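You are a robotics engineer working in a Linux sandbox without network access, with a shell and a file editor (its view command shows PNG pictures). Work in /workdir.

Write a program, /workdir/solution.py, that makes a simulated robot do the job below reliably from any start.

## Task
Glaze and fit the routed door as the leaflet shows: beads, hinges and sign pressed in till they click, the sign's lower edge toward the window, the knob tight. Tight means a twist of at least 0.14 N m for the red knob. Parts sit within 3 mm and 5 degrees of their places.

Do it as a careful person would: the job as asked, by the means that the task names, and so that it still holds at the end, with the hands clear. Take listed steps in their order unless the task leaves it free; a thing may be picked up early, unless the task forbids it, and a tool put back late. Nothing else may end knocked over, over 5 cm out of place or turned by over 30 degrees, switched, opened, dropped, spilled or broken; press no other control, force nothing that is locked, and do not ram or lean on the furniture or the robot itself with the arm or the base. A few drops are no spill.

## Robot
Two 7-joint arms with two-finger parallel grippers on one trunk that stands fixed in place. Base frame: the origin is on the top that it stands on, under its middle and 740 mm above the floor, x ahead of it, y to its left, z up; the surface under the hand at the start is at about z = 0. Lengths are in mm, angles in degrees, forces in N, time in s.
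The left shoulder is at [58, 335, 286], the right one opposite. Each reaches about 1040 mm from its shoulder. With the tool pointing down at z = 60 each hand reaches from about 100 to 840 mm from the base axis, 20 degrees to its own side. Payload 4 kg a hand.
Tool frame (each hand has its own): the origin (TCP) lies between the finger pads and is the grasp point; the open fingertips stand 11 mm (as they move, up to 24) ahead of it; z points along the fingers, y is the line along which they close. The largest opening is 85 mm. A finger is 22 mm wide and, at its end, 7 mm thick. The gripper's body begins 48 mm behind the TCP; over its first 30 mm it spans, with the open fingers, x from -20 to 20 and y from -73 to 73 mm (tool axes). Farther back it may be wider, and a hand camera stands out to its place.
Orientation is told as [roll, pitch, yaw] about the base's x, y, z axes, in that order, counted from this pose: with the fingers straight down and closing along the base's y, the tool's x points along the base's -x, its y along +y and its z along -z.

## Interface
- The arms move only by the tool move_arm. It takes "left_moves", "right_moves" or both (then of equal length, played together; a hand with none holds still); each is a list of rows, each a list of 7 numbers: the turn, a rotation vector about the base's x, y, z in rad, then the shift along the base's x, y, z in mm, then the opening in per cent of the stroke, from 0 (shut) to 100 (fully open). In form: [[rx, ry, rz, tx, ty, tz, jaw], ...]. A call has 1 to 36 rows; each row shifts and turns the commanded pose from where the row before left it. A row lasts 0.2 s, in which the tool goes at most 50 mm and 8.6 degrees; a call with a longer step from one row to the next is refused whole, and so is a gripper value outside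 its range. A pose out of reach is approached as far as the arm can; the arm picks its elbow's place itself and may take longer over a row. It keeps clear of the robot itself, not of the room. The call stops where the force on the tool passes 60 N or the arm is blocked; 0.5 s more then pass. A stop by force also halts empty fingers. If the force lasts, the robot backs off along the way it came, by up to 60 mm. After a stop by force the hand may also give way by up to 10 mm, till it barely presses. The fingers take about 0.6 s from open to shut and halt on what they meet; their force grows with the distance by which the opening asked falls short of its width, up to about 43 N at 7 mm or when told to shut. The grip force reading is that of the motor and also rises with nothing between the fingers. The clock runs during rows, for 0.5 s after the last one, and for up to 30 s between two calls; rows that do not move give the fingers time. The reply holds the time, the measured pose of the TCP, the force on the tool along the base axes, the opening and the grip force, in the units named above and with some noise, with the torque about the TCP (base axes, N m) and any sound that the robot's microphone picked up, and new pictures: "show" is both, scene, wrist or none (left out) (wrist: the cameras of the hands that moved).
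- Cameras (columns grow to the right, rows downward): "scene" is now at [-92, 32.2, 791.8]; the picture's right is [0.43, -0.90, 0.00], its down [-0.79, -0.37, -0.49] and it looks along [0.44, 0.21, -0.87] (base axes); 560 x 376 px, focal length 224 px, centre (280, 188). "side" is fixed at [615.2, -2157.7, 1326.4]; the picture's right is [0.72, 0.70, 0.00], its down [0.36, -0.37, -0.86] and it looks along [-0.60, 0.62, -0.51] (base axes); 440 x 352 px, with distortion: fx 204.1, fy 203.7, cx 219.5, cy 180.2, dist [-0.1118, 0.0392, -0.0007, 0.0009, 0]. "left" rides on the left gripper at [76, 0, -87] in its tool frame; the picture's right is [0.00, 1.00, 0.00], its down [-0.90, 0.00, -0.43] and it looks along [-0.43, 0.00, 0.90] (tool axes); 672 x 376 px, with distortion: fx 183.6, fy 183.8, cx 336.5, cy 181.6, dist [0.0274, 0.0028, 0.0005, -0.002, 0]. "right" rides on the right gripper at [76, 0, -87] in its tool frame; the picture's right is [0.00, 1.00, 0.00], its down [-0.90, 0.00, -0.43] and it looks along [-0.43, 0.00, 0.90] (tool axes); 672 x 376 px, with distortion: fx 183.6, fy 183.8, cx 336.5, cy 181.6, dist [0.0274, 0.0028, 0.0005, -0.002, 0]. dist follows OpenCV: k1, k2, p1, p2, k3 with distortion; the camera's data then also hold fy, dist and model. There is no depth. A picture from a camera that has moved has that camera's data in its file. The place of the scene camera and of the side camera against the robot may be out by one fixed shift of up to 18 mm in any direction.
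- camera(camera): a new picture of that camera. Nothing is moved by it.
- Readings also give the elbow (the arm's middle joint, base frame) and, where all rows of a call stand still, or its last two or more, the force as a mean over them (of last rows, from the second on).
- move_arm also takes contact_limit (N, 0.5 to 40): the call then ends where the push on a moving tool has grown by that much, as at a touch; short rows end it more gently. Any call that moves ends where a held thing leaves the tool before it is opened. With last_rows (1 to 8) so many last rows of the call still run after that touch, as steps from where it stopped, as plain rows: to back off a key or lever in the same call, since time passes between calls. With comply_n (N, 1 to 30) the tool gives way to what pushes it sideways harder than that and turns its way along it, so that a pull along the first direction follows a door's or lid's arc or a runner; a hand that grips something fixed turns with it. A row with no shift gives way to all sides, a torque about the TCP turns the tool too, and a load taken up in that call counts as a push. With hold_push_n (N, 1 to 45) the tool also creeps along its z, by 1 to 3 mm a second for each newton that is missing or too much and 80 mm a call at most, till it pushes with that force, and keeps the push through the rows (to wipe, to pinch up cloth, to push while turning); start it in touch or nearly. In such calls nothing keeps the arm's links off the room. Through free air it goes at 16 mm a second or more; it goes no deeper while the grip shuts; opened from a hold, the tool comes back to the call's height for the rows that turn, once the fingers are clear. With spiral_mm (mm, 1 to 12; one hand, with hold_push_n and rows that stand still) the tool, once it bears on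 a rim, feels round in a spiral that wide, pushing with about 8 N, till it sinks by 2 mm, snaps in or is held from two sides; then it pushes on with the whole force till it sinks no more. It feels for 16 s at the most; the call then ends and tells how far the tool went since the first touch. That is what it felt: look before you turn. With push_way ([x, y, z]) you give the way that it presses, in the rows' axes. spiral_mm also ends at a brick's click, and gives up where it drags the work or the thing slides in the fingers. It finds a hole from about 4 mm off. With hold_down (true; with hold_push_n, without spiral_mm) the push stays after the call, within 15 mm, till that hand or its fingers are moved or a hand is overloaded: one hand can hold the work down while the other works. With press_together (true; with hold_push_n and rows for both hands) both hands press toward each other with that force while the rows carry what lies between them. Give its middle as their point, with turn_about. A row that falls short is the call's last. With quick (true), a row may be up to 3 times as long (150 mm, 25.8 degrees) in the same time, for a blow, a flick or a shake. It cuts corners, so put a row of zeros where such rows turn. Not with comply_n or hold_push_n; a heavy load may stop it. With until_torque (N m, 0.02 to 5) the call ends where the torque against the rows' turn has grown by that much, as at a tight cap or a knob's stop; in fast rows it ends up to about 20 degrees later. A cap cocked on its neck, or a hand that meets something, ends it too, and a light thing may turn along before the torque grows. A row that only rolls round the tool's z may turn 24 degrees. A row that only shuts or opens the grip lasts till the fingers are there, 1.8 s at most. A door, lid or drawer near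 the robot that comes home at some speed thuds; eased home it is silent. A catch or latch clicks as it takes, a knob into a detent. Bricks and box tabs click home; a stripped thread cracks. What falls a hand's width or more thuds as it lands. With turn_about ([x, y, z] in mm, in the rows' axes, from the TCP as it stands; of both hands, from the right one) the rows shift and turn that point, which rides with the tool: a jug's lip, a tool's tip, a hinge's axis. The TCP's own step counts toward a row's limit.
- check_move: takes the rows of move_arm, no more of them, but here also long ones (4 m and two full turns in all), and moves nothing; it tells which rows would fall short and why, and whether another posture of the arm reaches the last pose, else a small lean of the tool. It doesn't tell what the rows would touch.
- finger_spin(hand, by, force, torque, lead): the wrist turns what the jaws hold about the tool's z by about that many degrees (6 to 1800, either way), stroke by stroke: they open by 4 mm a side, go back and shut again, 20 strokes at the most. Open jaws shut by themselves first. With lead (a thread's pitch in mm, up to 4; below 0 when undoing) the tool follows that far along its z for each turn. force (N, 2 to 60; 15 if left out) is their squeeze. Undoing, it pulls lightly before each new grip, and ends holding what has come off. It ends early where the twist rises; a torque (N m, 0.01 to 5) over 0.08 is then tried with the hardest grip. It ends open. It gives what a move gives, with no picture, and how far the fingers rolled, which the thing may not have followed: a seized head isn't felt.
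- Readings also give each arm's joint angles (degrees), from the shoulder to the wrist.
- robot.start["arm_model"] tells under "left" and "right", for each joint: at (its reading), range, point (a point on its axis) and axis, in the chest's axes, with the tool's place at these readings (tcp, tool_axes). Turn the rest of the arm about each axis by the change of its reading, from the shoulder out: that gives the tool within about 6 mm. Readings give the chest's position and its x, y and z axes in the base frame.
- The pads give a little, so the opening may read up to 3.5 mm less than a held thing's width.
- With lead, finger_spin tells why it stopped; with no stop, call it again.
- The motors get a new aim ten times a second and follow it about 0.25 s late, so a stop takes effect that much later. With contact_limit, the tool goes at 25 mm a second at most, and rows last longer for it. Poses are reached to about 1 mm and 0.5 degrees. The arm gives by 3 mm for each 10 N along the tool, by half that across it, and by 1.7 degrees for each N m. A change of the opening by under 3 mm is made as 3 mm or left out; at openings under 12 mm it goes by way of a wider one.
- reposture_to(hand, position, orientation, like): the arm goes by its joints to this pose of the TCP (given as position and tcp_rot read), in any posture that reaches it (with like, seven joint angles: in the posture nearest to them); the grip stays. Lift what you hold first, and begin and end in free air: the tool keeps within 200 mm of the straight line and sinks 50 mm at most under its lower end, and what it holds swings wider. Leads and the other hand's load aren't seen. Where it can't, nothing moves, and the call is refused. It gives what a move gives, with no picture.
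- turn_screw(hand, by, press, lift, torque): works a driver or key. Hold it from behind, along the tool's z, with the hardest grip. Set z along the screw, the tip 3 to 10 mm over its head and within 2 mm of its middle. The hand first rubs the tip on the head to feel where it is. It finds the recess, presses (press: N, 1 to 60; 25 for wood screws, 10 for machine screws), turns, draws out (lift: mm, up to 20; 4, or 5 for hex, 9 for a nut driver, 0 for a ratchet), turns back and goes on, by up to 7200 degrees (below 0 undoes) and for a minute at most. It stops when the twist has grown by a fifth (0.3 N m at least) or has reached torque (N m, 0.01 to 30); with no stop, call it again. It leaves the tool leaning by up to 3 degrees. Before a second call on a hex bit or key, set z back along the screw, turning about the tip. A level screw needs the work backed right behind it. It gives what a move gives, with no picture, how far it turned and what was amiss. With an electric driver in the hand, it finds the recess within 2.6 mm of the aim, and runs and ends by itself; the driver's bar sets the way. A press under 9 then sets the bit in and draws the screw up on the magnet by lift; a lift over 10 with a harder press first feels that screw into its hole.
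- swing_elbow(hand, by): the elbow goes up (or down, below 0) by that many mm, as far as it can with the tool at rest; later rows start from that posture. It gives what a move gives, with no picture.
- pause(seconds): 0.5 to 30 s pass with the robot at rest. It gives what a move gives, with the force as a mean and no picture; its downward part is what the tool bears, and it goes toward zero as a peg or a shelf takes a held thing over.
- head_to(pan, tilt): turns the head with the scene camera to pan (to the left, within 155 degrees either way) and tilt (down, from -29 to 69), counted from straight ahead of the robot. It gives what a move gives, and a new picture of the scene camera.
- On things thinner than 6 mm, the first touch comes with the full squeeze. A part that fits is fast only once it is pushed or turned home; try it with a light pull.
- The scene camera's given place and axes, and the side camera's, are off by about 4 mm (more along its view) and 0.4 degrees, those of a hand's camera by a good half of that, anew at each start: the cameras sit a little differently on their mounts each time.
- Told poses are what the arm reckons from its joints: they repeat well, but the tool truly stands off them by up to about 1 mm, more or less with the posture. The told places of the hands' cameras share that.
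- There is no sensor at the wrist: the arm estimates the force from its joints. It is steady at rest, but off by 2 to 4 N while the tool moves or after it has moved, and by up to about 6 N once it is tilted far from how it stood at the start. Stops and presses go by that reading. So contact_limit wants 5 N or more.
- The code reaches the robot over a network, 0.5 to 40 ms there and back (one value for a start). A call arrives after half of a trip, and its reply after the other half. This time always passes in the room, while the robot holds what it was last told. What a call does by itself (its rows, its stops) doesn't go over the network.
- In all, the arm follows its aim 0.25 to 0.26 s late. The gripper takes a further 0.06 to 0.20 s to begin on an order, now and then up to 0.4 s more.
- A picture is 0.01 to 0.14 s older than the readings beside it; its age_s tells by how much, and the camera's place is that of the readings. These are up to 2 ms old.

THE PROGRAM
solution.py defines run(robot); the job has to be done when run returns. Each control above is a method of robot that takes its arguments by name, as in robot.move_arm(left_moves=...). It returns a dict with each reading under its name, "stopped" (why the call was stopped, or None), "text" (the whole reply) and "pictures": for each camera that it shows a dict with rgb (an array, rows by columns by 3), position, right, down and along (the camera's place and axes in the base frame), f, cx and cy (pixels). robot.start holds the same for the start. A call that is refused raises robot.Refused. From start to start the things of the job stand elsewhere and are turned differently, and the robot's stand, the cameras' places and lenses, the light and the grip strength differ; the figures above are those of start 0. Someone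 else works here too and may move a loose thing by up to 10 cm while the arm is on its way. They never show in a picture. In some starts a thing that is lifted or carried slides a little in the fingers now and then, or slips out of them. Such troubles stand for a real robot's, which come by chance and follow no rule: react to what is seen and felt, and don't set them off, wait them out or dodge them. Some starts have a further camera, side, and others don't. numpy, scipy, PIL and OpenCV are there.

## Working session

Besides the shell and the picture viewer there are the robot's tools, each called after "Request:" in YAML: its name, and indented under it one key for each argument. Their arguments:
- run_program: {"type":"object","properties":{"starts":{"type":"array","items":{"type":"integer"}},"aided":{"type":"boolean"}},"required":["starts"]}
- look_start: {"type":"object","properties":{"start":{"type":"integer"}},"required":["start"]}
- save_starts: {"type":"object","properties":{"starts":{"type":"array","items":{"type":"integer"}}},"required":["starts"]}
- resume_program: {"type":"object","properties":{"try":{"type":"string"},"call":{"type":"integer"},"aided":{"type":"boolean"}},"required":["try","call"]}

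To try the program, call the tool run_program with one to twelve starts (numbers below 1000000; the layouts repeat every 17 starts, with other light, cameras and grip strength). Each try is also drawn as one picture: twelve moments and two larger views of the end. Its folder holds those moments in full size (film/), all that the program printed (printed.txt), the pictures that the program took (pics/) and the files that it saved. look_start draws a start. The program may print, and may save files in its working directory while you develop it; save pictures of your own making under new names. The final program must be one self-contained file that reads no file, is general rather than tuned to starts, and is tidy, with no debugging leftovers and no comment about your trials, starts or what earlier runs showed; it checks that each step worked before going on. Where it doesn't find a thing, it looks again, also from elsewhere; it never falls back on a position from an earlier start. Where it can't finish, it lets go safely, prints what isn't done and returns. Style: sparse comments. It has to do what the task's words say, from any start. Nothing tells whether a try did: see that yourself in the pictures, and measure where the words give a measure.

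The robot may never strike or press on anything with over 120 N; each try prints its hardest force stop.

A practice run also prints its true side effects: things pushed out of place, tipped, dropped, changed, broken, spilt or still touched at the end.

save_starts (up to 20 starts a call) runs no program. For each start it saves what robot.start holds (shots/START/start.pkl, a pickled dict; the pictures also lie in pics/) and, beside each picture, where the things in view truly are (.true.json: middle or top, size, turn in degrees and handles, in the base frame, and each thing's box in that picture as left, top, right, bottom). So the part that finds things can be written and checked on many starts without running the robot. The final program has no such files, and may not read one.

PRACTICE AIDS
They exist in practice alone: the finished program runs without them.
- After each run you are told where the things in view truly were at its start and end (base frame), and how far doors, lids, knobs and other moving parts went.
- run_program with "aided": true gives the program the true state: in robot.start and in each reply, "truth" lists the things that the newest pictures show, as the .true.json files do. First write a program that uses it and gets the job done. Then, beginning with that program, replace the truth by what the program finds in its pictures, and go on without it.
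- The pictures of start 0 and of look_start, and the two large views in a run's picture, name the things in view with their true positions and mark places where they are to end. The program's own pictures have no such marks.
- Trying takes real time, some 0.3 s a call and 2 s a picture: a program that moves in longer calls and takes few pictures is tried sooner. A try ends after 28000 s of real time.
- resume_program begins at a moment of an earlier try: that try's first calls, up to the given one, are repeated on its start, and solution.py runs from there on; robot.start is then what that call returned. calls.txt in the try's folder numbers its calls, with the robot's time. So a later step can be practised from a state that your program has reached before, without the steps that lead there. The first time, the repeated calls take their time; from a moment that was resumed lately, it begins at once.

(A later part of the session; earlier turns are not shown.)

```bash
cd /workdir && sed -n 285,400p src/f_job.py
```

```text
        """Ways for the hand to bring its load straight to the target."""
        options = []
        for twin in load.kind.twins * load.grip.fits:
            T = self.room.door @ target @ inv(load.pose @ twin)
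            if lean(T) < 32:
                options.append((0, T, functools.partial(self.seat, hand, twin, target)))
        return ((cost, act) for cost, _, act in ranked(options, lambda T, _: self.cost(hand, T, load.grip.width + 8)))

    def meetings(self, giver, held, taker, taken):
        """Poses of a part in the air at which both hands can hold it, given their tools' poses in its frame."""
        down, across = unit(held[:3, 2] + taken[:3, 2]), unit(held[:3, 2] - taken[:3, 2])
        frame = np.eye(4)
        frame[:3, :3] = [across, np.cross(-down, across), -down]
        facing = heading(taker.shoulder - giver.shoulder)
        options = []
        for x, y, yaw in itertools.product((300, 230, 370), (0, -70, 70, 140), (0, -25, 25, -50, 50)):
            X = shift(x, y, 95) @ turn('z', facing + yaw) @ frame
            options.append((giver.strain(X @ held) + taker.strain(X @ taken) + taker.strain(backed(X @ taken, 60))
                            + abs(yaw) / 25 + abs(y) / 70 + abs(x - 300) / 70, X))
        return ranked(options, lambda X: self.room.risk([(gripper(30), X @ T) for T in (held, taken, backed(taken, 60))]))

    def handovers(self, giver, load, target):
        """Ways to pass the load to the other hand, in a grip that serves better."""
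        taker, kind, held = giver.other, load.kind, inv(load.pose)
        options = []
        for twin, grip in itertools.product(kind.twins * (kind in (*BEADS, SIGN)), kind.grips):
            taken = twin @ grip.tool
            if (abs(held[0, 3] - taken[0, 3]) > 30 and 25 < angle(held[:3, 2], taken[:3, 2]) < 115
                    and (grip.fits or lean(held) - lean(grip.tool) > 45)):
                options.append((12 + grip.cost + 40 * (not grip.fits), twin, grip))

        def extra(twin, grip):
            if (gap := clearance(load, twin, grip)) < 6:
                return np.inf
            if (key := (taker, id(grip))) not in self.seating_costs:
                self.seating_costs[key] = least(self.seatings(taker, Load(kind, grip, inv(grip.tool)), target))
            return max(0, 14 - gap) / 2 + min(self.seating_costs[key], 30)

        passes = list(itertools.islice(ranked(options, extra), 4))
        meetings = [(cost + more, X, twin, grip) for cost, twin, grip in passes
                    for more, X in itertools.islice(self.meetings(giver, held, taker, twin @ grip.tool), 2)]
        for cost, *how in sorted(meetings, key=lambda meeting: meeting[0]):
            yield cost, functools.partial(self.hand_over, giver, *how)

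    def set_downs(self, hand, load):
        """Ways to lay the load on the door's bare end, as upright as can be."""
        kind, options = load.kind, []
        y, room = (-72, 60) if kind is PANE else (-123, 28)
        askew = [placed(turn(axis, tilt) @ DOWN @ load.pose, (0, 0, 0)) for axis in 'xy' for tilt in range(-45, 46, 15)]
        drops = kind.drops + [(70 + min(kind.tilt(T, rest) for rest in kind.rests), T) for T in askew]
        for (cost, rest), twin, x, yaw in itertools.product(drops, kind.twins, (0, -30), FULL_TURN):
            spot = kind.resting(shift(x, y) @ turn('z', yaw) @ rest @ shift(*-kind.middle), FACE)
            corners = apply(spot, kind.body.corners)
            T = self.room.door @ spot @ inv(load.pose @ twin)
            if np.abs(corners[:, 1] - y).max() < room and corners[:, 0].min() > -100 and lean(T) < 50:
                rolls_off = yaw % 180 and min(kind.tilt(rest, other) for other in kind.rests) > 5
                options.append((40 + cost + 8 * rolls_off + (lean(T) / 15) ** 2, T))
        for cost, T in ranked(options, lambda T: self.cost(hand, raised(T, 1), load.grip.width + 10)):
            yield cost, functools.partial(self.set_down, hand, T)

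    def ways_on(self, hand, load, target):
        if load.sure:
            yield from self.seatings(hand, load, target)
            yield from self.handovers(hand, load, target)
        yield from self.set_downs(hand, load)

    def picks(self, kind, part, relief, target):
        """Hands, grips and openings to take the part with, judged also by what has to follow."""
        options, onward = [], {}

        def entry(hand, part, grip):
            """The cost of going in with the fingers well open or, in a narrow place, only just; and that opening."""
            return min((cost + self.cost(hand, part @ grip.tool, opening, relief), opening)
                       for cost, opening in ((0, grip.width + 14), (5, grip.width + 7)))

        def extra(hand, part, grip, opening):
            if (key := (hand, id(grip))) not in onward:
                onward[key] = least(self.ways_on(hand, Load(kind, grip, inv(grip.tool)), target))
            return onward[key] - 12 * (not grip.fits)

        for hand in self.hands:
            grips, base = [], hand.parked + self.hindrance(hand, part[:3, 3])
            for twin, grip in itertools.product(kind.twins, kind.grips):
                if lean(T := part @ twin @ grip.tool) < 50:
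                    grips.append((base + grip.cost + 12 * (not grip.fits) + (lean(T) / 18) ** 2
                                  + abs(hand.winding(T) - hand.wound()) / 200, hand, part @ twin, grip))
            best = itertools.islice(ranked(grips, lambda *how: entry(*how)[0]), 20)
            options += [(cost, *how, entry(*how)[1]) for cost, *how in best]
        return ranked(options, extra)

    # ------------------------------------------------------------ handling

    def fetch(self, kind, part, views, target):
        relief = Relief(Chart(shift(*part[:2, 3]), (-180, 180), (-180, 180), 2.5), views, self.views,
                        self.room.known() + [(kind.body, part)])
        tried = []
        for cost, hand, part, grip, opening in self.picks(kind, part, relief, target):
            tried.append(hand)
            if tried.count(hand) > 4:
                continue
            trace('pick', hand.side, 'cost', cost, 'lean', lean(part @ grip.tool), 'offset', grip.offset, 'fits', grip.fits, opening)
            hand.prepare(opening)
            with contextlib.suppress(NoWay):
                self.send(hand, backed(part @ grip.tool, 45))
                self.forget(kind, part)
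                self.lead = part
                self.grasp(hand, kind, part, grip, [self.look(hand)], firmness((2, 2, 0.2), (0.2, 0.2, 2), inv(part)))
                return hand
        self.drag(kind, part, relief, target)
        raise Trouble(f'the {kind.name} could not be reached')

    def drag(self, kind, part, relief, target):
        """Slide a part that can't be gripped where it lies to a better place, under the fingertips."""
        def prospect(move):
            way = [shift(*move * t) @ part for t in (0.5, 1)]
            if min(kind.body.gap(DOOR, inv(T) @ self.room.door) for T in way) < 2:
```

```bash
cd /workdir && cat src/d_motion.py
```

```text
# ---------------------------------------------------------------- moving

class Trouble(Exception):
    """A step did not go as planned."""


class NoWay(Trouble):
    """A move was found impossible before it began."""


class Slipped(Trouble):
    """A held part is gone."""

    def __init__(self, hand):
        super().__init__(f'the {hand.load.kind.name} slipped out of the {hand.side} hand')
        self.place = hand.pose @ hand.load.pose


def tool_pose(position, yaw, approach=(0, 0, -1)):
    return shift(*position) @ leaning(-np.asarray(approach, float)) @ turn('z', yaw) @ DOWN


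def yaw_of(T):
    return heading((inv(leaning(-T[:3, 2])) @ T @ DOWN)[:2, 0])


def raised(T, height):
    return shift(z=height) @ T


def backed(T, distance):
    return T @ shift(z=-distance)


def lean(T):
    return angle(T[:3, 2], (0, 0, -1))


def spread(arm, slack=60.0, length=280.0):
    """The way from shoulder to wrist, lengthened level till the arm isn't cramped."""
    radius = np.sqrt(max(length ** 2 - arm[2] ** 2, (FOREARM + slack) ** 2 - (UPPER_ARM - arm[2]) ** 2, 130 ** 2))
    return np.r_[arm[:2] * max(1, radius / max(np.hypot(*arm[:2]), 1)), arm[2]]


Load = collections.namedtuple('Load', 'kind grip pose sure', defaults=(True,))


class Hand:
    def __init__(self, robot, side):
        self.robot, self.side, self.other = robot, side, None
        start = robot.start
        point = np.array(start['arm_model'][side]['point'][:2], float)
        self.shoulder = np.r_[point[0, :2], point[1, 2]] + start['chest position']
        self.mount, self.gains = np.eye(4), None
        self.jaw, self.load, self.stopped = 100.0, None, ''
        self.clicked = self.parked = False
        self.snags = []
        self.read(start)
        self.aim = self.pose

    def read(self, reply):
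        def reading(name):
            return np.array(reply[f'{self.side}_{name}'], float)
        self.pose = shift(*reading('position'))
        self.pose[:3, :3] = Rotation.from_euler('xyz', reading('tcp_rot'), degrees=True).as_matrix() @ DOWN[:3, :3]
        self.opening, self.joints, self.elbow = float(reading('grip_width')), reading('joint angles'), reading('elbow')

    def note(self, reply, rows=None):
        self.read(reply)
        self.other.read(reply)
        self.stopped = reply.get('stopped') or ''
        self.clicked |= any(sound in str(reply.get('heard')) for sound in ('snap', 'click'))
        self.track(rows)
        for hand in (self, self.other):
            if hand.load and (hand.opening < hand.load.grip.width - 6 or hand is self and 'left the' in self.stopped):
                slip, hand.load = Slipped(hand), None
                raise slip
        return reply

    def track(self, rows):
        """Keep up with the commanded pose, round which the measured one scatters."""
        if rows is None:
            self.aim = self.pose
        elif (steps := np.array(rows)[:, :6]).any():
            for step in steps:
                self.aim = placed(spin(step[:3]) @ self.aim, self.aim[:3, 3] + step[3:])
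            if self.stopped:
                way = unit(steps[-1, 3:])
                self.aim = shift(*way * (way @ (self.pose - self.aim)[:3, 3])) @ self.aim
            off, twist = apart(self.aim, self.pose)
            self.aim = nudged(self.aim, (0.3 if off < 2 and twist < 1 else 1) * offset_of(inv(self.aim) @ self.pose))

    def call(self, rows, **options):
        reply = self.robot.move_arm(**{f'{self.side}_moves': rows}, **options)
        return self.note(reply, None if 'hold_push_n' in options else rows)

    def rows(self, poses, mm=45.0, degrees=8.0):
        rows = []
        for A, B in zip([self.aim] + poses, poses):
            step = np.r_[rotvec(B @ inv(A)), B[:3, 3] - A[:3, 3]]
            n = int(max(np.linalg.norm(step[3:]) / mm, np.degrees(np.linalg.norm(step[:3])) / degrees)) + 1
            rows += [[*map(float, step / n), self.jaw]] * n
        return rows

    def still(self, count):
        return [[0.0] * 6 + [self.jaw]] * count

    def swivel(self):
        """How far the elbow has swung aside from its highest place."""
        along, out = unit(self.arm(self.pose)), self.elbow - self.shoulder
        aside = unit(np.cross(along, (0, 0, 1)))
        return abs(heading((out @ np.cross(aside, along), out @ aside)))

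    def go_on(self, goal):
        if self.stopped:
            self.snags.append(goal)
            raise Trouble(f'the {self.side} hand was stopped: {self.stopped}')

    def follow(self, poses):
        for _ in range(2):
            rows = self.rows(poses) + self.still(1)
            for i in range(0, len(rows), 36):
                self.call(rows[i:i + 36])
                self.go_on(poses[-1])
            off, twist = apart(self.pose, poses[-1])
            if off < 4 and twist < 2:
                return
            if off > 15 or twist > 6:
                break
            poses = poses[-1:]
        self.snags.append(poses[-1])
        raise Trouble(f'the {self.side} hand fell short by {off:.0f} mm and {twist:.0f} degrees')

    def hop(self, T):
        """Go by the joints, into the arm's usual posture."""
        orientation = Rotation.from_matrix((T @ DOWN)[:3, :3]).as_euler('xyz', degrees=True)
        try:
            self.note(self.robot.reposture_to(hand=self.side, position=T[:3, 3].tolist(),
                                              orientation=orientation.tolist(), like=self.posture(T).tolist()))
        except self.robot.Refused:
            trace('   hop refused', self.side, T[:3, 3], self.joints.round(), self.posture(T).round())
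            raise NoWay(f'the {self.side} arm found no way') from None
        self.go_on(T)
        self.aim = T

    def needs_hops(self, poses):
        """By rows alone, a leaning wrist would flip over and an arm in an odd posture would stay in it."""
        odd = self.joints[1] < -10 or np.abs(self.joints - self.posture(self.pose)).max() > 120
        return odd or max(map(lean, poses + [self.pose])) > 20

    def journey(self, poses):
        """Go a long way through free air, and keep the elbow up."""
        if self.needs_hops(poses):
            self.follow(poses[:1])
            for T in poses[-2:0:-4][::-1]:
                self.hop(T)
            return self.follow(poses[-1:])
        for stretch in np.array_split(poses, len(poses) // 9 + 1):
            self.follow(list(stretch))
            if self.swivel() > 15:
                trace('   swivel', self.side, self.swivel(), self.joints.round())
                self.note(self.robot.swing_elbow(hand=self.side, by=300), self.still(1))

    def feel(self, *poses, step=3.0, force=6):
        """Go gently through the poses; tells whether something was touched."""
        rows = self.rows(list(poses), step, 1.0)
        for i in range(0, len(rows), 36):
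            self.call(rows[i:i + 36], contact_limit=force)
            if self.stopped:
                return True
        return False

    def press(self, *forces):
        """Push down, ever harder; tells whether something clicked."""
        for force in forces:
            if not self.clicked:
                self.call(self.rows([raised(self.aim, -force)], 1.5), contact_limit=force)
        return self.clicked

    def grope(self):
        """Feel round for the hole under the load."""
        self.call(self.still(3), hold_push_n=10, spiral_mm=3, push_way=[0, 0, -1])

    def finger_spin(self, degrees):
        self.note(self.robot.finger_spin(hand=self.side, by=degrees, force=15, torque=0.22, lead=PITCH))

    def prepare(self, opening):
        """Set the opening for the moves to come."""
        self.jaw = float(np.clip(100 * opening / STROKE, 0, 100))

    def open_to(self, opening):
        self.prepare(opening)
        self.call(self.still(3))

    def release(self, margin=8):
        width, self.load = self.load.grip.width, None
        self.open_to(width + margin)

    def back_off(self, distance=45):
        self.follow([backed(self.aim, distance)])

    def solids(self, T):
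        held = [(self.load.kind.body, T @ self.load.pose)] if self.load else []
        return [(gripper(self.load.grip.width if self.load else round(self.jaw * STROKE / 100)), T)] + held

    def above(self, T, level):
        """The pose, raised till nothing of the hand or its load is under the level."""
        return raised(T, max(0, level - min(apply(S, shape.corners)[:, 2].min() for shape, S in self.solids(T))))

    def picture(self):
        reply = self.call(self.still(1), show='wrist')
        return View(self, reply['pictures'][self.side], self.pose, self.opening)

    def arm(self, T):
        """From the shoulder to the wrist."""
        return T[:3, 3] - WRIST * T[:3, 2] - self.shoulder

    def slack(self, T):
        """How far the wrist is from where the upper arm would have to lean backward."""
        return np.linalg.norm(self.arm(T) - (0, 0, UPPER_ARM)) - FOREARM

    def behind(self, T):
        return abs(heading(self.arm(T))) > 135

    def posture(self, T):
        """The joint angles that reach a pose with the elbow at its highest."""
        arm, side = self.arm(T), np.sign(self.shoulder[1])
        bend = np.arccos(np.clip((arm @ arm - UPPER_ARM ** 2 - FOREARM ** 2) / (2 * UPPER_ARM * FOREARM), -1, 1))
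        pitch = angle(unit(arm), (0, 0, 1)) - heading((UPPER_ARM + FOREARM * np.cos(bend), FOREARM * np.sin(bend)))
        wrist = (turn('z', heading(arm)) @ turn('y', pitch + np.degrees(bend))).T @ T
        return np.array([-side * heading(arm), pitch, 0, np.degrees(bend), side * heading(wrist[:2, 2]),
                         angle(wrist[:3, 2], (0, 0, 1)), side * heading((wrist[2, 0], -wrist[2, 1]))])

    def winding(self, T):
        """The wrist's turn against the arm's plane; its stops lie near 0 and 360."""
        return (heading(self.arm(T)) - yaw_of(T)) % 360

    def strain(self, T):
        """Zero for an easy pose, inf for one out of reach."""
        arm = self.arm(T)
        length, slack, twist = np.linalg.norm(arm), self.slack(T), abs(self.winding(T) - 180)
        if not 252 < length < 724 or twist > 168 or slack < 15 or np.hypot(*arm[:2]) < 130 or self.behind(T):
            return np.inf
        roll, bend, turned = np.abs(self.posture(T)[4:])
        if roll > 160 or bend > 112 or turned > 168:
            return np.inf
        excess = np.array([(290 - length) / 25, (length - 670) / 35, (60 - slack) / 20, (max(twist, turned) - 125) / 25,
                           (18 - bend) / 8, (5 - bend * np.cos(np.radians(roll))) / 8])
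        return (excess.clip(0) ** 2).sum() + sum(
            15 * np.exp(-(np.linalg.norm((snag - T)[:3, 3]) / 45) ** 2) * (snag[:3, 1] @ T[:3, 1]) ** 4
            for snag in self.snags)

    def swing(self, A, B):
        """Poses from A to B along which every joint turns evenly."""
        first, last, side = self.posture(A), self.posture(B), np.sign(self.shoulder[1])
        return [shift(*self.shoulder) @ turn('z', -side * q[0]) @ turn('y', q[1]) @ shift(z=UPPER_ARM)
                @ turn('y', q[3]) @ shift(z=FOREARM) @ turn('z', side * q[4]) @ turn('y', q[5])
                @ turn('z', side * q[6] + 180) @ shift(z=WRIST)
                for q in np.linspace(first, last, int(np.abs((last - first) / (5, 5, 5, 6, 10, 8, 12)).max()) + 2)[1:]]

    def sweep(self, A, B, bow=(0, 0, 0)):
        """Poses from A to B, bowed aside, that keep clear of the shoulder and of the wrist's stops."""
        winding = self.wound()
        n = int(max(np.linalg.norm(B[:3, 3] - A[:3, 3]) / 42, abs(self.winding(B) - winding) / 7,
                    apart(A, B)[1] / 7)) + 1
        slack = min(60, self.slack(A), self.slack(B))
        length = min(280, np.linalg.norm(self.arm(A)), np.linalg.norm(self.arm(B)))
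        poses = []
        for t in np.arange(1, n) / n:
            approach = unit(A[:3, 2] * (1 - t) + B[:3, 2] * t)
            arm = spread(self.arm(A) * (1 - t) + self.arm(B) * t + np.sin(np.pi * t) * np.asarray(bow), slack, length)
            yaw = heading(arm) - winding * (1 - t) - self.winding(B) * t
            poses.append(tool_pose(self.shoulder + arm + WRIST * approach, yaw, approach))
        return poses + [B]

    def wound(self):
        """The present winding, which may lie a little past 0 or 360."""
        by_joint = 180 + np.sign(self.shoulder[1]) * (self.joints[6] + self.joints[4] * np.cos(np.radians(self.joints[5])))
        return by_joint + (self.winding(self.pose) - by_joint + 180) % 360 - 180

    def unwind(self):
        if excess := self.wound() - np.clip(self.wound(), 10, 350):
            self.follow([self.aim @ turn('z', -excess - 10 * np.sign(excess))])

    def can_follow(self, poses):
        poses = poses[:-1][::len(poses) // 34 + 1] + poses[-1:]
        try:
            reply = self.robot.check_move(**{f'{self.side}_moves': self.rows(poses, 4000, 360)})
        except self.robot.Refused:
            return False
        self.checked = reply['text']
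        return 'every row is in reach' in reply['text'] or 'at its end' in reply['text'] and self.needs_hops(poses)
```

```bash
cd /workdir && cat src/a_geom.py src/b_models.py
```

```text
"""Glaze and fit the cabinet door: pane, long beads, short beads, sign, hinges, knob."""
import collections
import contextlib
import functools
import heapq
import itertools

import cv2
import numpy as np
from scipy.spatial import ConvexHull
from scipy.spatial.transform import Rotation


# ---------------------------------------------------------------- poses and solids (mm, degrees)

def shift(x=0.0, y=0.0, z=0.0):
    T = np.eye(4)
    T[:3, 3] = x, y, z
    return T


def spin(rotvec):
    T = np.eye(4)
    T[:3, :3] = cv2.Rodrigues(np.asarray(rotvec, float))[0]
    return T


def turn(axis, degrees):
    return spin(np.radians(degrees) * np.eye(3)['xyz'.index(axis)])


def inv(T):
    return np.linalg.inv(T)


def apply(T, points):
    return np.asarray(points, float) @ T[:3, :3].T + T[:3, 3]


def placed(T, position):
    T = T.copy()
    T[:3, 3] = position
    return T


def rotvec(T):
    return Rotation.from_matrix(T[:3, :3]).as_rotvec()


def apart(A, B):
    """Distance and angle between two poses."""
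    return np.linalg.norm(A[:3, 3] - B[:3, 3]), np.degrees(np.linalg.norm(rotvec(inv(A) @ B)))


def heading(v):
    return np.degrees(np.arctan2(v[1], v[0]))


def unit(v):
    return v / np.maximum(np.linalg.norm(v, axis=-1, keepdims=True), 1e-9)


def angle(a, b):
    return np.degrees(np.arccos(np.clip(np.dot(a, b), -1, 1)))


def leaning(up):
    """The smallest turn that takes z to this direction."""
    up = unit(np.asarray(up, float))
    axis = np.cross((0, 0, 1), up) if up[2] > -0.9999 else np.array([1.0, 0, 0])
    return spin(unit(axis) * np.arccos(np.clip(up[2], -1, 1)))


def ranked(options, extra):
    """Options, each led by its cost, cheapest first; the extra cost is worked out only where it may matter."""
    heap = [(option[0], i, False) for i, option in enumerate(options)]
    heapq.heapify(heap)
    while heap and heap[0][0] < np.inf:
        cost, i, whole = heapq.heappop(heap)
        if whole:
            yield cost, *options[i][1:]
        else:
            heapq.heappush(heap, (cost + extra(*options[i][1:]), i, True))


def least(options):
    return next(options, (np.inf,))[0]


def box(xs, ys, zs):
    return np.array(list(itertools.product(xs, ys, zs)), float)


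def lathe(*rings, sides=12):
    a = np.arange(sides) * 2 * np.pi / sides
    return np.vstack([np.c_[r * np.cos(a), r * np.sin(a), np.full(sides, z)] for r, z in rings])


class Shape:
    """A union of convex solids, with sample points along its edges."""

    def __init__(self, solids, step=3.0):
        self.solids, self.planes, samples = solids, [], []
        for corners in solids:
            hull = ConvexHull(corners)
            self.planes.append(np.unique(hull.equations.round(5), axis=0))
            for i, (tri, others) in enumerate(zip(hull.simplices, hull.neighbors)):
                for k, j in enumerate(others):
                    n1, n2 = hull.equations[i, :3], hull.equations[j, :3]
                    if j > i and n1 @ n2 < 0.9999:
                        a, b = corners[np.delete(tri, k)]
                        n = max(1, round(np.linalg.norm(b - a) / step))
                        samples += [(a + (b - a) * (m + 0.5) / n, unit(b - a), n1, n2) for m in range(n)]
        self.points, self.dirs, self.normals1, self.normals2 = np.array(samples).transpose(1, 0, 2)
        self.corners = np.vstack(solids)
        self.cloud = np.vstack([self.corners, self.points])

    def distance(self, points):
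        return np.min([(points @ p[:, :3].T + p[:, 3]).max(-1) for p in self.planes], axis=0)

    def hit(self, eye, points):
        """Where each ray from the eye first meets the shape, as a fraction of the way to its point."""
        first = np.full(len(points), np.inf)
        for p in self.planes:
            slope = (points - eye) @ p[:, :3].T
            t = -(p[:, :3] @ eye + p[:, 3]) / np.where(np.abs(slope) < 1e-9, 1e-9, slope)
            enter, leave = np.where(slope < 0, t, 0).max(1), np.where(slope >= 0, t, np.inf).min(1)
            first = np.where(enter < leave, np.minimum(first, enter), first)
        return first

    def gap(self, other, T):
        """The distance to another shape that stands at T in this one's frame."""
        return min(self.distance(apply(T, other.cloud)).min(), other.distance(apply(inv(T), self.cloud)).min())

    def creases(self, eye):
        """Samples on sharp edges whose two faces are both in sight: points, directions, a way across."""
        ray = unit(eye - self.points)
        k = np.flatnonzero((np.minimum((ray * self.normals1).sum(1), (ray * self.normals2).sum(1)) > 0.1)
                           & ((self.normals1 * self.normals2).sum(1) < 0.3))
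        k = k[self.hit(eye, self.points[k]) > 0.997]
        return self.points[k], self.dirs[k], self.normals1[k] - self.normals2[k]

    def outline(self, eye):
        """Edge samples on the silhouette: points, directions, outward normals, how squarely their face is seen."""
        ray = unit(eye - self.points)
        c1, c2 = (ray * self.normals1).sum(1), (ray * self.normals2).sum(1)
        k = np.flatnonzero((c1 > 0) != (c2 > 0))
        out = unit(np.cross(ray[k], self.dirs[k]))
        out *= np.sign((out * (self.normals1[k] + self.normals2[k])).sum(1))[:, None]
        free = np.isinf(self.hit(eye, self.points[k] + 0.4 * out))
        k = k[free]
        return self.points[k], self.dirs[k], out[free], np.maximum(c1, c2)[k]


# ---------------------------------------------------------------- the robot

DOWN = np.diag([-1.0, 1.0, -1.0, 1.0])
UPPER_ARM, FOREARM, WRIST = 421.0, 314.0, 310.0
STROKE = 85.0
PAD = 11.0
CAMERA = (76.0, 0.0, -87.0)
MAST = [box((-100, 40), (-55, 60), (0, 100)),
        np.vstack([box((-78, -22), (-28, 28), (100,)), box((-188, -132), (-28, 28), (800,))])]


def tip_reach(opening):
    return np.interp(opening, (0, 20, 38, 59, 72, 85), (24.2, 24.2, 22.8, 19.3, 15.8, 11.0))


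@functools.lru_cache(None)
def gripper(opening):
    """Fingertips, fingers, links, palm, wrist and what stands out from it, in the tool frame."""
    tip, y = tip_reach(opening), opening / 2
    finger = [box((-PAD, PAD), (y, y + 7), (tip - 7, tip)),
              box((-PAD, PAD), (y, y + 13), (tip - 43, tip - 7)),
              np.vstack([box((-14, 14), (y, y + 33), (tip - 44,)), box((-19, 19), (5, 65 + y / 5), (-78, -98))])]
    return Shape([s * (1, side, 1) for s in finger for side in (1, -1)] + [
        box((-20, 20), (-42, 42), (-100, -57)),
        lathe((42, -100), (48, -WRIST - 45), sides=6),
        box((40, 100), (-15, 15), (-125, -82)),
        box((-56, -30), (-16, 16), (-125, -80)),
        box((40, 86), (-46, 46), (-182, -155))], step=25)


@functools.lru_cache(None)
def fingers(opening):
    return Shape(gripper(opening).solids[:7], step=8)


# ---------------------------------------------------------------- the door
# Its frame: origin on the bench under its middle, x toward the hinges, y toward the sign.

FACE = 24.0
GLASS_TOP = 16.0
REBATE = (58.0, 95.0)
POCKET = (50.8, 13.8)
POCKET_Y = 123.0
HOLES = [(79.0, y, FACE) for y in (-99.0, -71.0, 71.0, 99.0)]
STUD_X = -79.0
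PITCH = 1.0
WORK_AREA = ((-420, 400), (-555, 640))

DOOR = Shape([box((-114, 114), (-164, 164), (0, 6)), box((-100, 100), (-150, 150), (0, GLASS_TOP)),
              box((STUD_X - 3, STUD_X + 3), (-3, 3), (FACE, 36))]
             + [box((s * 58, s * 100), (-150, 150), (0, FACE)) for s in (1, -1)]
             + [box((-100, 100), (s * 95, s * 150), (0, FACE)) for s in (1, -1)]
             + [box((s * 75, s * 114), (t * 125, t * 164), (0, 20)) for s in (1, -1) for t in (1, -1)], step=100)
LEAFLET = Shape([np.vstack([box((0, 193), (-210, 210), (0,)), box((134,), (-210, 210), (265,))])], step=15)


# ---------------------------------------------------------------- the parts

Grip = collections.namedtuple('Grip', 'tool width cost fits offset')


def pinches(seat, width, pitches, offsets=(0,), fits=False):
    """Grips across the y of a frame, with the fingertips no deeper than its origin."""
    return [Grip(seat @ shift(offset, 0, PAD * abs(np.sin(np.radians(pitch)))) @ turn('y', pitch) @ turn('z', flip)
                 @ shift(z=tip_reach(width)) @ DOWN, width, (pitch / 10) ** 2 + fits * abs(offset) / 8, fits, offset)
            for pitch in pitches for offset in offsets for flip in (0, 180)]


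def clasps(middle, width, pitches, depth, fits=False):
    """Grips across y from all round a point, with the fingertips past it."""
    return [Grip(shift(*middle) @ turn('y', pitch) @ turn('z', flip) @ shift(z=tip_reach(width) - depth) @ DOWN,
                 width, 8 - depth + fits * (pitch / 8) ** 2, fits, 0) for pitch in pitches for flip in (0, 180)]


def bar(length, width):
    """A chart pattern for a strip with nothing of its colour round it."""
    x, y = length / 2, width / 2
    return [(-x, x, -y, y, 1), (-x, x, y + 6, y + 14, -0.2), (-x, x, -y - 14, -y - 6, -0.2),
            (x + 8, x + 24, -y, y, -0.3), (-x - 24, -x - 8, -y, y, -0.3)]


class Kind:
    """A sort of part: its look, the ways it can lie (the right way up first), and how it can be held."""

    def __init__(self, name, colour, solids, pattern, yaws, spins, rests, twins, grips, unseen=(), rim=FACE,
                 proud=1.5, snaps=True, drops=()):
        self.name, self.colour, self.pattern, self.yaws, self.spins = name, colour, pattern, yaws, spins
        self.rests, self.twins, self.grips = rests, twins, grips
        self.rim = rim          # the highest level that it has to clear on its way in
        self.proud = proud      # how high it stands in its place before it is driven home
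        self.snaps = snaps
        # Ways to lay it down, each led by a cost; from some it tips over into a better rest.
        self.drops = [(cost, turn('y', pitch)) for pitch, cost in drops] or [(20 * n, T) for n, T in enumerate(rests)]
        self.shape = Shape(solids, step=2.5)
        self.body = Shape(solids + list(unseen), step=12)
        self.middle = self.shape.cloud.mean(0)
        self.touches = pinches(shift(*self.summit(np.eye(4), (0, 0, 0))), 0, LEANS)

    def summit(self, T, point=None):
        """Where it is met from above, over a point of its own: its middle unless told otherwise."""
        point = self.middle if point is None else np.array(point)
        depth = self.shape.hit(point + 100 * T[2, :3], point[None])[0]
        return apply(T, point) + (0, 0, 100 * (1 - depth))

    def foot(self, T):
        return apply(T, self.body.corners)[:, 2].min()

    def resting(self, T, level):
        return shift(z=level - self.foot(T)) @ T

    def tilt(self, T, rest):
        """How far it lies from a rest."""
        return min(angle((T @ twin)[2, :3], rest[2, :3]) for twin in self.twins)

    def lies_at(self, T, place):
        x, y, z = (inv(place) @ T)[:3, 3]
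        twist = min(apart(T @ twin, place)[1] for twin in (FLIPS if self in BEADS else self.twins))
        if self in BEADS:
            x /= 4      # its ends are hard to see there
        return np.hypot(x, y) < 3 and z < self.proud + 2 and twist < (18 if self is KNOB else 4)


LEVEL = np.eye(4)
LEANS = (0, -6, 6, -12, 12, -18, 18)
STEEP = LEANS + (-26, 26, -35, 35)
HALF_TURN = range(0, 180, 6)
FULL_TURN = range(0, 360, 30)
FLIPS = [LEVEL] + [turn(axis, 180) for axis in 'zxy']
ROLLS = [turn('x', roll) for roll in (0, 90, -90, 180)]


def bead(name, length, offsets, rim):
    return Kind(name, 'brown', [box((-length / 2, length / 2), (-5.5, 5.5), (-8.5, 8.5))], bar(length, 11), HALF_TURN,
                (0,), ROLLS, FLIPS[:2],
                pinches(shift(z=2), 11, LEANS, (0, -16, 16) + offsets, fits=True)
                + [g for roll in ROLLS[1:3] for g in pinches(roll @ shift(z=-3.5), 17, STEEP, offsets)]
                + pinches(ROLLS[3] @ shift(z=2), 11, LEANS, (0,) + offsets[:2]), rim=rim, proud=2.0)


PANE = Kind('pane', 'green', [box((-33, 33), (-11, 11), (3, 15)), box((-11, 11), (-33, 33), (3, 15))],
            [(-33, 33, -11, 11, 0.5), (-11, 11, -33, 33, 0.5)]
            + [(x - 8, x + 8, y - 8, y + 8, -0.25) for x in (-27, 27) for y in (-27, 27)], range(0, 90, 10), (0,),
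            [LEVEL], FLIPS[:2],
            [g for yaw in (0, 90) for g in pinches(shift(z=4.5) @ turn('z', yaw), 66, LEANS + (-24, 24), fits=True)],
            unseen=[box((-57, 57), (-94, 94), (0, 3))], proud=0.0, snaps=False)
GLASS = Shape(PANE.body.solids[2:], step=4)
LONG_BEAD = bead('long bead', 189, (-36, 36, -56, 56), FACE)
SHORT_BEAD = bead('short bead', 92, (-34, 34), 33.0)
BEADS = (LONG_BEAD, SHORT_BEAD)
GRAIN = (-6, -6, 1, 5, 4, 8)     # how much lighter a bead's side is 1 to 6 mm above its middle than below
SIGN = Kind('sign', 'green', [box((-49.8, 49.8), (-12.8, 12.8), (-5.8, 5.8))], bar(100, 20), HALF_TURN, (0,),
            ROLLS, [LEVEL],
            pinches(shift(z=-0.5), 26, LEANS, (0, -16, 16, -34, 34), fits=True)
            + [g for roll in ROLLS[1:3] for g in pinches(roll @ shift(z=3), 12, STEEP, (0, -36, 36))]
            + pinches(ROLLS[3] @ shift(z=-3.5), 26, STEEP, (0, -36, 36)))
LETTERS = np.array([[c == '#' for c in row] for row in (
    '..########...##..##########...########..##########........####.....###.##########...',
    '..###........##..###....###...###..........###...........######....###.####....###..',
    '..########...##..#########.....#######.....###..........########...###.####....###..',
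    '..###........##..###...###..........###....###.........##########..###.####...####..',
    '..###........##..###....###...########.....###.........###....###..###..#########...')], float)
HINGE = Kind('hinge', 'brass',
             [box((-10.9, 23.5), (-23.8, 23.8), (0, 3)), box((-6.8, 6.8), (-19.8, 19.8), (3, 10.4)),
              apply(shift(23.5, 0, 5.2) @ turn('x', 90), lathe((4.2, -23.8), (4.2, 23.8), sides=8)),
              box((23.8, 26), (-23.8, 23.8), (5.2, 23.6))],
             [(-16, 16, -16, 16, 1.3), (-44, 44, -44, 44, -0.6)], (0,), FULL_TURN,
             [turn('y', pitch) for pitch in (24.8, -50, 95, 204)], [LEVEL],
             pinches(shift(z=4), 40, (0, -6, 6, -12, 12, -16, 16), fits=True)
             + [g for depth in (3, 8) for g in clasps((9, 0, 5), 48, range(0, 360, 12), depth)]
             + [g._replace(cost=g.cost + 10) for y, z, roll in ((0, 13, 0), (-14, 21, 90), (14, 21, -90))
                for g in pinches(shift(24.9, y, z) @ turn('x', roll) @ turn('z', 90), 2.2, STEEP)],
             unseen=[lathe((3.6, 0), (3.6, -8), (1.5, -10.5), sides=6) + (0, y, 0) for y in (-14, 14)], proud=9.0,
             drops=((24.8, 0), (45, 6), (5, 6), (70, 12), (-50, 20), (-60, 26), (105, 24), (120, 26), (204, 60)))
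KNOB = Kind('knob', 'red', [lathe((8.6, 0), (8.6, 16)), lathe((9, 15), (16.1, 17.2), (16.1, 27.2), (12.2, 30.3), (1, 31))],
            [(-10, 10, -10, 10, 1.2), (-32, 32, -32, 32, -0.6)], (0,), FULL_TURN,
            [LEVEL, turn('y', 66), turn('y', 175)], [turn('z', yaw) for yaw in range(0, 360, 30)],
            clasps((0, 0, 22.2), 32, (0, -10, 10, -20, 20), 8, fits=True)
            + clasps((0, 0, 22.2), 32, range(30, 181, 15), 6), rim=36.0, proud=6.4, snaps=False,
            drops=((0, 0), (66, 20), (90, 24), (175, 60)))

STEPS = [(PANE, [shift(z=13)]),
         (LONG_BEAD, [shift(s * 52.2, 0, 24.5) @ turn('z', s * 90) for s in (1, -1)]),
         (SHORT_BEAD, [shift(0, s * 89.2, 24.5) @ turn('z', 90 + s * 90) for s in (1, -1)]),
         (SIGN, [shift(0, POCKET_Y, 26.8)]),
         (HINGE, [shift(77.7, y, FACE) for y in (85, -85)]),
         (KNOB, [shift(STUD_X, 0, FACE)])]
```

```bash
cd /workdir && cat runs/035_start52/trace.txt | cut -c1-900
```

```text
[0 0s cpu2 w2] 0 camera heading 180 gap -31.25 cost inf j7 99.88
[0 0s cpu2 w2] 10 camera heading -170 gap -23.29 cost inf j7 109.88
[0 0s cpu2 w2] 20 camera heading -160 gap -27.61 cost inf j7 119.88
[0 0s cpu2 w2] 30 camera heading -150 gap -17.50 cost inf j7 129.88
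[0 0s cpu2 w2] 40 camera heading -140 gap -3.13 cost inf j7 139.88
[0 0s cpu2 w2] 50 camera heading -130 gap 3.43 cost inf j7 149.88
[0 0s cpu2 w2] 60 camera heading -120 gap -2.71 cost inf j7 159.88
[0 0s cpu2 w2] 70 camera heading -110 gap -1.56 cost inf j7 169.88
[0 0s cpu2 w2] 80 camera heading -100 gap -0.10 cost inf j7 179.88
[0 0s cpu2 w2] 90 camera heading -90 gap -2.71 cost inf j7 -170.12
[0 0s cpu2 w2] 100 camera heading -80 gap -1.70 cost inf j7 -160.12
[0 0s cpu2 w2] 110 camera heading -70 gap 2.67 cost inf j7 -150.12
[0 0s cpu2 w2] 120 camera heading -60 gap 12.90 cost 5.61 j7 -140.12
[0 0s cpu2 w2] 130 camera heading -50 gap 20.63 cost 1.55 j7 -130.12
[0 0s cpu2 w2] 140 camera heading -40 gap 13.56 cost 4.51 j7 -120.12
[0 0s cpu2 w2] 150 camera heading -30 gap 11.01 cost 6.02 j7 -110.12
[0 0s cpu2 w2] 160 camera heading -20 gap 12.05 cost 5.37 j7 -100.12
[0 0s cpu2 w2] 170 camera heading -10 gap 13.45 cost 4.57 j7 -90.12
[0 0s cpu2 w2] 180 camera heading 0 gap 11.01 cost 6.01 j7 -80.12
[0 0s cpu2 w2] 190 camera heading 10 gap 11.71 cost 5.58 j7 -70.12
[0 0s cpu2 w2] 200 camera heading 20 gap 14.17 cost 4.18 j7 -60.12
[0 0s cpu2 w2] 210 camera heading 30 gap 19.27 cost 1.92 j7 -50.12
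[0 0s cpu2 w2] 220 camera heading 40 gap 12.26 cost 5.25 j7 -40.12
[0 0s cpu2 w2] 230 camera heading 50 gap 3.43 cost inf j7 -30.12
[0 0s cpu2 w2] 240 camera heading 60 gap -2.71 cost inf j7 -20.12
[0 0s cpu2 w2] 250 camera heading 70 gap -1.56 cost inf j7 -10.12
[0 0s cpu2 w2] 260 camera heading 80 gap -0.10 cost inf j7 -0.12
[0 0s cpu2 w2] 270 camera heading 90 gap -2.71 cost inf j7 9.88
[0 0s cpu2 w2] 280 camera heading 100 gap -1.70 cost inf j7 19.88
[0 0s cpu2 w2] 290 camera heading 110 gap 2.67 cost inf j7 29.88
[0 0s cpu2 w2] 300 camera heading 120 gap -4.45 cost inf j7 39.88
[0 0s cpu2 w2] 310 camera heading 130 gap -17.63 cost inf j7 49.88
[0 0s cpu2 w2] 320 camera heading 140 gap -28.15 cost inf j7 59.88
[0 0s cpu2 w2] 330 camera heading 150 gap -22.78 cost inf j7 69.88
[0 0s cpu2 w2] 340 camera heading 160 gap -31.69 cost inf j7 79.88
[0 0s cpu2 w2] 350 camera heading 170 gap -30.39 cost inf j7 89.88
[9 135s cpu2 w2] at 190 [ 84.1  59.5  10.5  54.8  -9.8  66.5 -64.6] left [240.7 642.9 300.3] [-55.3   8.2   5.7  98.9  -0.9  72.9  91.3]
[9 135s cpu2 w2] 44 1 right hand would fall short: row 8, 9, 10, 11, 12, 13, 14, 15, 16, 17, 18, 19, 20, 21, 22, 23, 24, 25, 26, 27, 28, 29 (row 8: the arm would meet the robot's body; short by 0.0 mm and 5.0 degrees; no clear posture reaches the last pose from here; it does with the tool turned by [13.0, 27.0, 0.0] degrees about the base axes)
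[9 135s cpu2 w2] 44 -1 right hand would fall short: row 17, 18, 19, 20, 21, 22, 23, 24, 25, 26, 27, 28, 29 (row 17: the arm would meet the robot's body; short by 0.0 mm and 5.0 degrees; no clear posture reaches the last pose from here; it does with the tool turned by [0.0, 15.0, 0.0] degrees about the base axes)
[9 135s cpu2 w2] 32 1 right hand would fall short: row 8, 9, 10, 11, 12, 13, 14, 15, 16, 17, 18, 19, 20, 21, 22, 23, 24, 25, 26, 27, 28, 29 (row 8: the arm would meet the robot's body; short by 0.0 mm and 5.0 degrees; no clear posture reaches the last pose from here; it does with the tool turned by [13.0, 27.0, 0.0] degrees about the base axes)
[9 135s cpu2 w2] 32 -1 right hand would fall short: row 17, 18, 19, 20, 21, 22, 23, 24, 25, 26, 27, 28, 29 (row 17: the arm would meet the robot's body; short by 0.0 mm and 5.0 degrees; no clear posture reaches the last pose from here; it does with the tool turned by [0.0, 15.0, 0.0] degrees about the base axes)
[10 137s cpu2 w2] go -10 [ 0.44  0.01  0.18  0.   -0.    0.13] [ 85.  60.  13.  55. -12.  67. -74.]  []
[11 138s cpu2 w2] go -20 [ 0.15  0.59 -0.32  0.1  -0.    0.13] [ 86.  60.  15.  55. -14.  67. -83.]  []
[12 140s cpu2 w2] go -30 [ 0.37  0.3  -0.12  0.2  -0.01  0.13] [ 87.  60.  17.  55. -16.  67. -92.]  []
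[13 140s cpu2 w2] go -40 [ 0.5   0.18 -0.22  0.2  -0.02 -5.37] [ 87.  60.  18.  56. -16.  67. -96.]  ["right hand out of reach, approached as far as the arm can: row 2 (row 2: the arm would meet the robot's body; short by 0.0 mm and 5.0 degrees)"]
[14 141s cpu2 w2] go -50 [  0.46   0.02  -0.22   0.2   -0.03 -15.47] [ 87.  60.  18.  56. -16.  67. -96.]  ["right hand out of reach, approached as far as the arm can: row 1 (row 1: the arm would meet the robot's body; short by 0.0 mm and 8.0 degrees)"]
[15 142s cpu2 w2] go -60 [  0.46  -0.06  -0.32   0.2   -0.05 -25.47] [ 87.  60.  18.  56. -16.  67. -96.]  ["right hand out of reach, approached as far as the arm can: row 1 (row 1: the arm would meet the robot's body; short by 0.0 mm and 6.0 degrees)"]
[16 143s cpu2 w2] go -70 [  0.44  -0.14  -0.22   0.19  -0.07 -35.47] [ 87.  60.  18.  56. -16.  67. -96.]  ["right hand out of reach, approached as far as the arm can: row 1 (row 1: the arm would meet the robot's body; short by 0.0 mm and 7.0 degrees)"]
[17 144s cpu2 w2] go -30 [-0.38 -0.28  0.78 -0.3  -0.21  0.43] [ 86.  60.  17.  55. -16.  68. -92.]  []
[18 145s cpu2 w2] go 0 [-0.4  -0.36  0.38  0.09  0.11 11.93] [ 85.  60.  13.  55. -12.  66. -76.]  ["right hand out of reach, approached as far as the arm can: row 3 (row 3: the arm would meet the robot's body; short by 0.0 mm and 4.0 degrees)"]
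[19 146s cpu2 w2] go 10 [-0.24 -0.39 -0.02  0.09  0.11 22.03] [ 85.  60.  13.  55. -12.  66. -76.]  ["right hand out of reach, approached as far as the arm can: row 1 (row 1: the arm would meet the robot's body; short by 0.0 mm and 7.0 degrees)"]
[20 146s cpu2 w2] go 20 [-0.16 -0.43  0.08  0.08  0.12 32.03] [ 85.  60.  13.  55. -12.  66. -76.]  ["right hand out of reach, approached as far as the arm can: row 1 (row 1: the arm would meet the robot's body; short by 0.0 mm and 6.0 degrees)"]
[21 147s cpu2 w2] go 30 [-0.09 -0.45  0.08  0.06  0.13 42.03] [ 85.  60.  13.  55. -12.  66. -76.]  ["right hand out of reach, approached as far as the arm can: row 1 (row 1: the arm would meet the robot's body; short by 0.0 mm and 7.0 degrees)"]
[22 148s cpu2 w2] go 40 [-0.01 -0.46  0.08  0.05  0.14 52.03] [ 85.  60.  13.  55. -12.  66. -76.]  ["right hand out of reach, approached as far as the arm can: row 1 (row 1: the arm would meet the robot's body; short by 0.0 mm and 7.0 degrees)"]
[23 149s cpu2 w2] go 50 [ 0.07 -0.45  0.08  0.04  0.14 62.03] [ 85.  60.  13.  55. -12.  66. -76.]  ["right hand out of reach, approached as far as the arm can: row 1 (row 1: the arm would meet the robot's body; short by 0.0 mm and 8.0 degrees)"]
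[24 149s cpu2 w2] go 60 [ 0.15 -0.44  0.08  0.03  0.15 72.03] [ 85.  60.  13.  55. -12.  66. -76.]  ["right hand out of reach, approached as far as the arm can: row 1 (row 1: the arm would meet the robot's body; short by 0.0 mm and 7.0 degrees)"]
[25 150s cpu2 w2] go 30 [-0.09 -0.45  0.08  0.06  0.13 42.03] [ 85.  60.  13.  55. -12.  66. -76.]  ["right hand out of reach, approached as far as the arm can: row 1 (row 1: the arm would meet the robot's body; short by 0.0 mm and 7.0 degrees)"]
[26 151s cpu2 w2] go 0 [-0.3  -0.35  0.08  0.09  0.11 12.03] [ 85.  60.  13.  55. -12.  66. -76.]  ["right hand out of reach, approached as far as the arm can: row 1 (row 1: the arm would meet the robot's body; short by 0.0 mm and 6.0 degrees)"]
```

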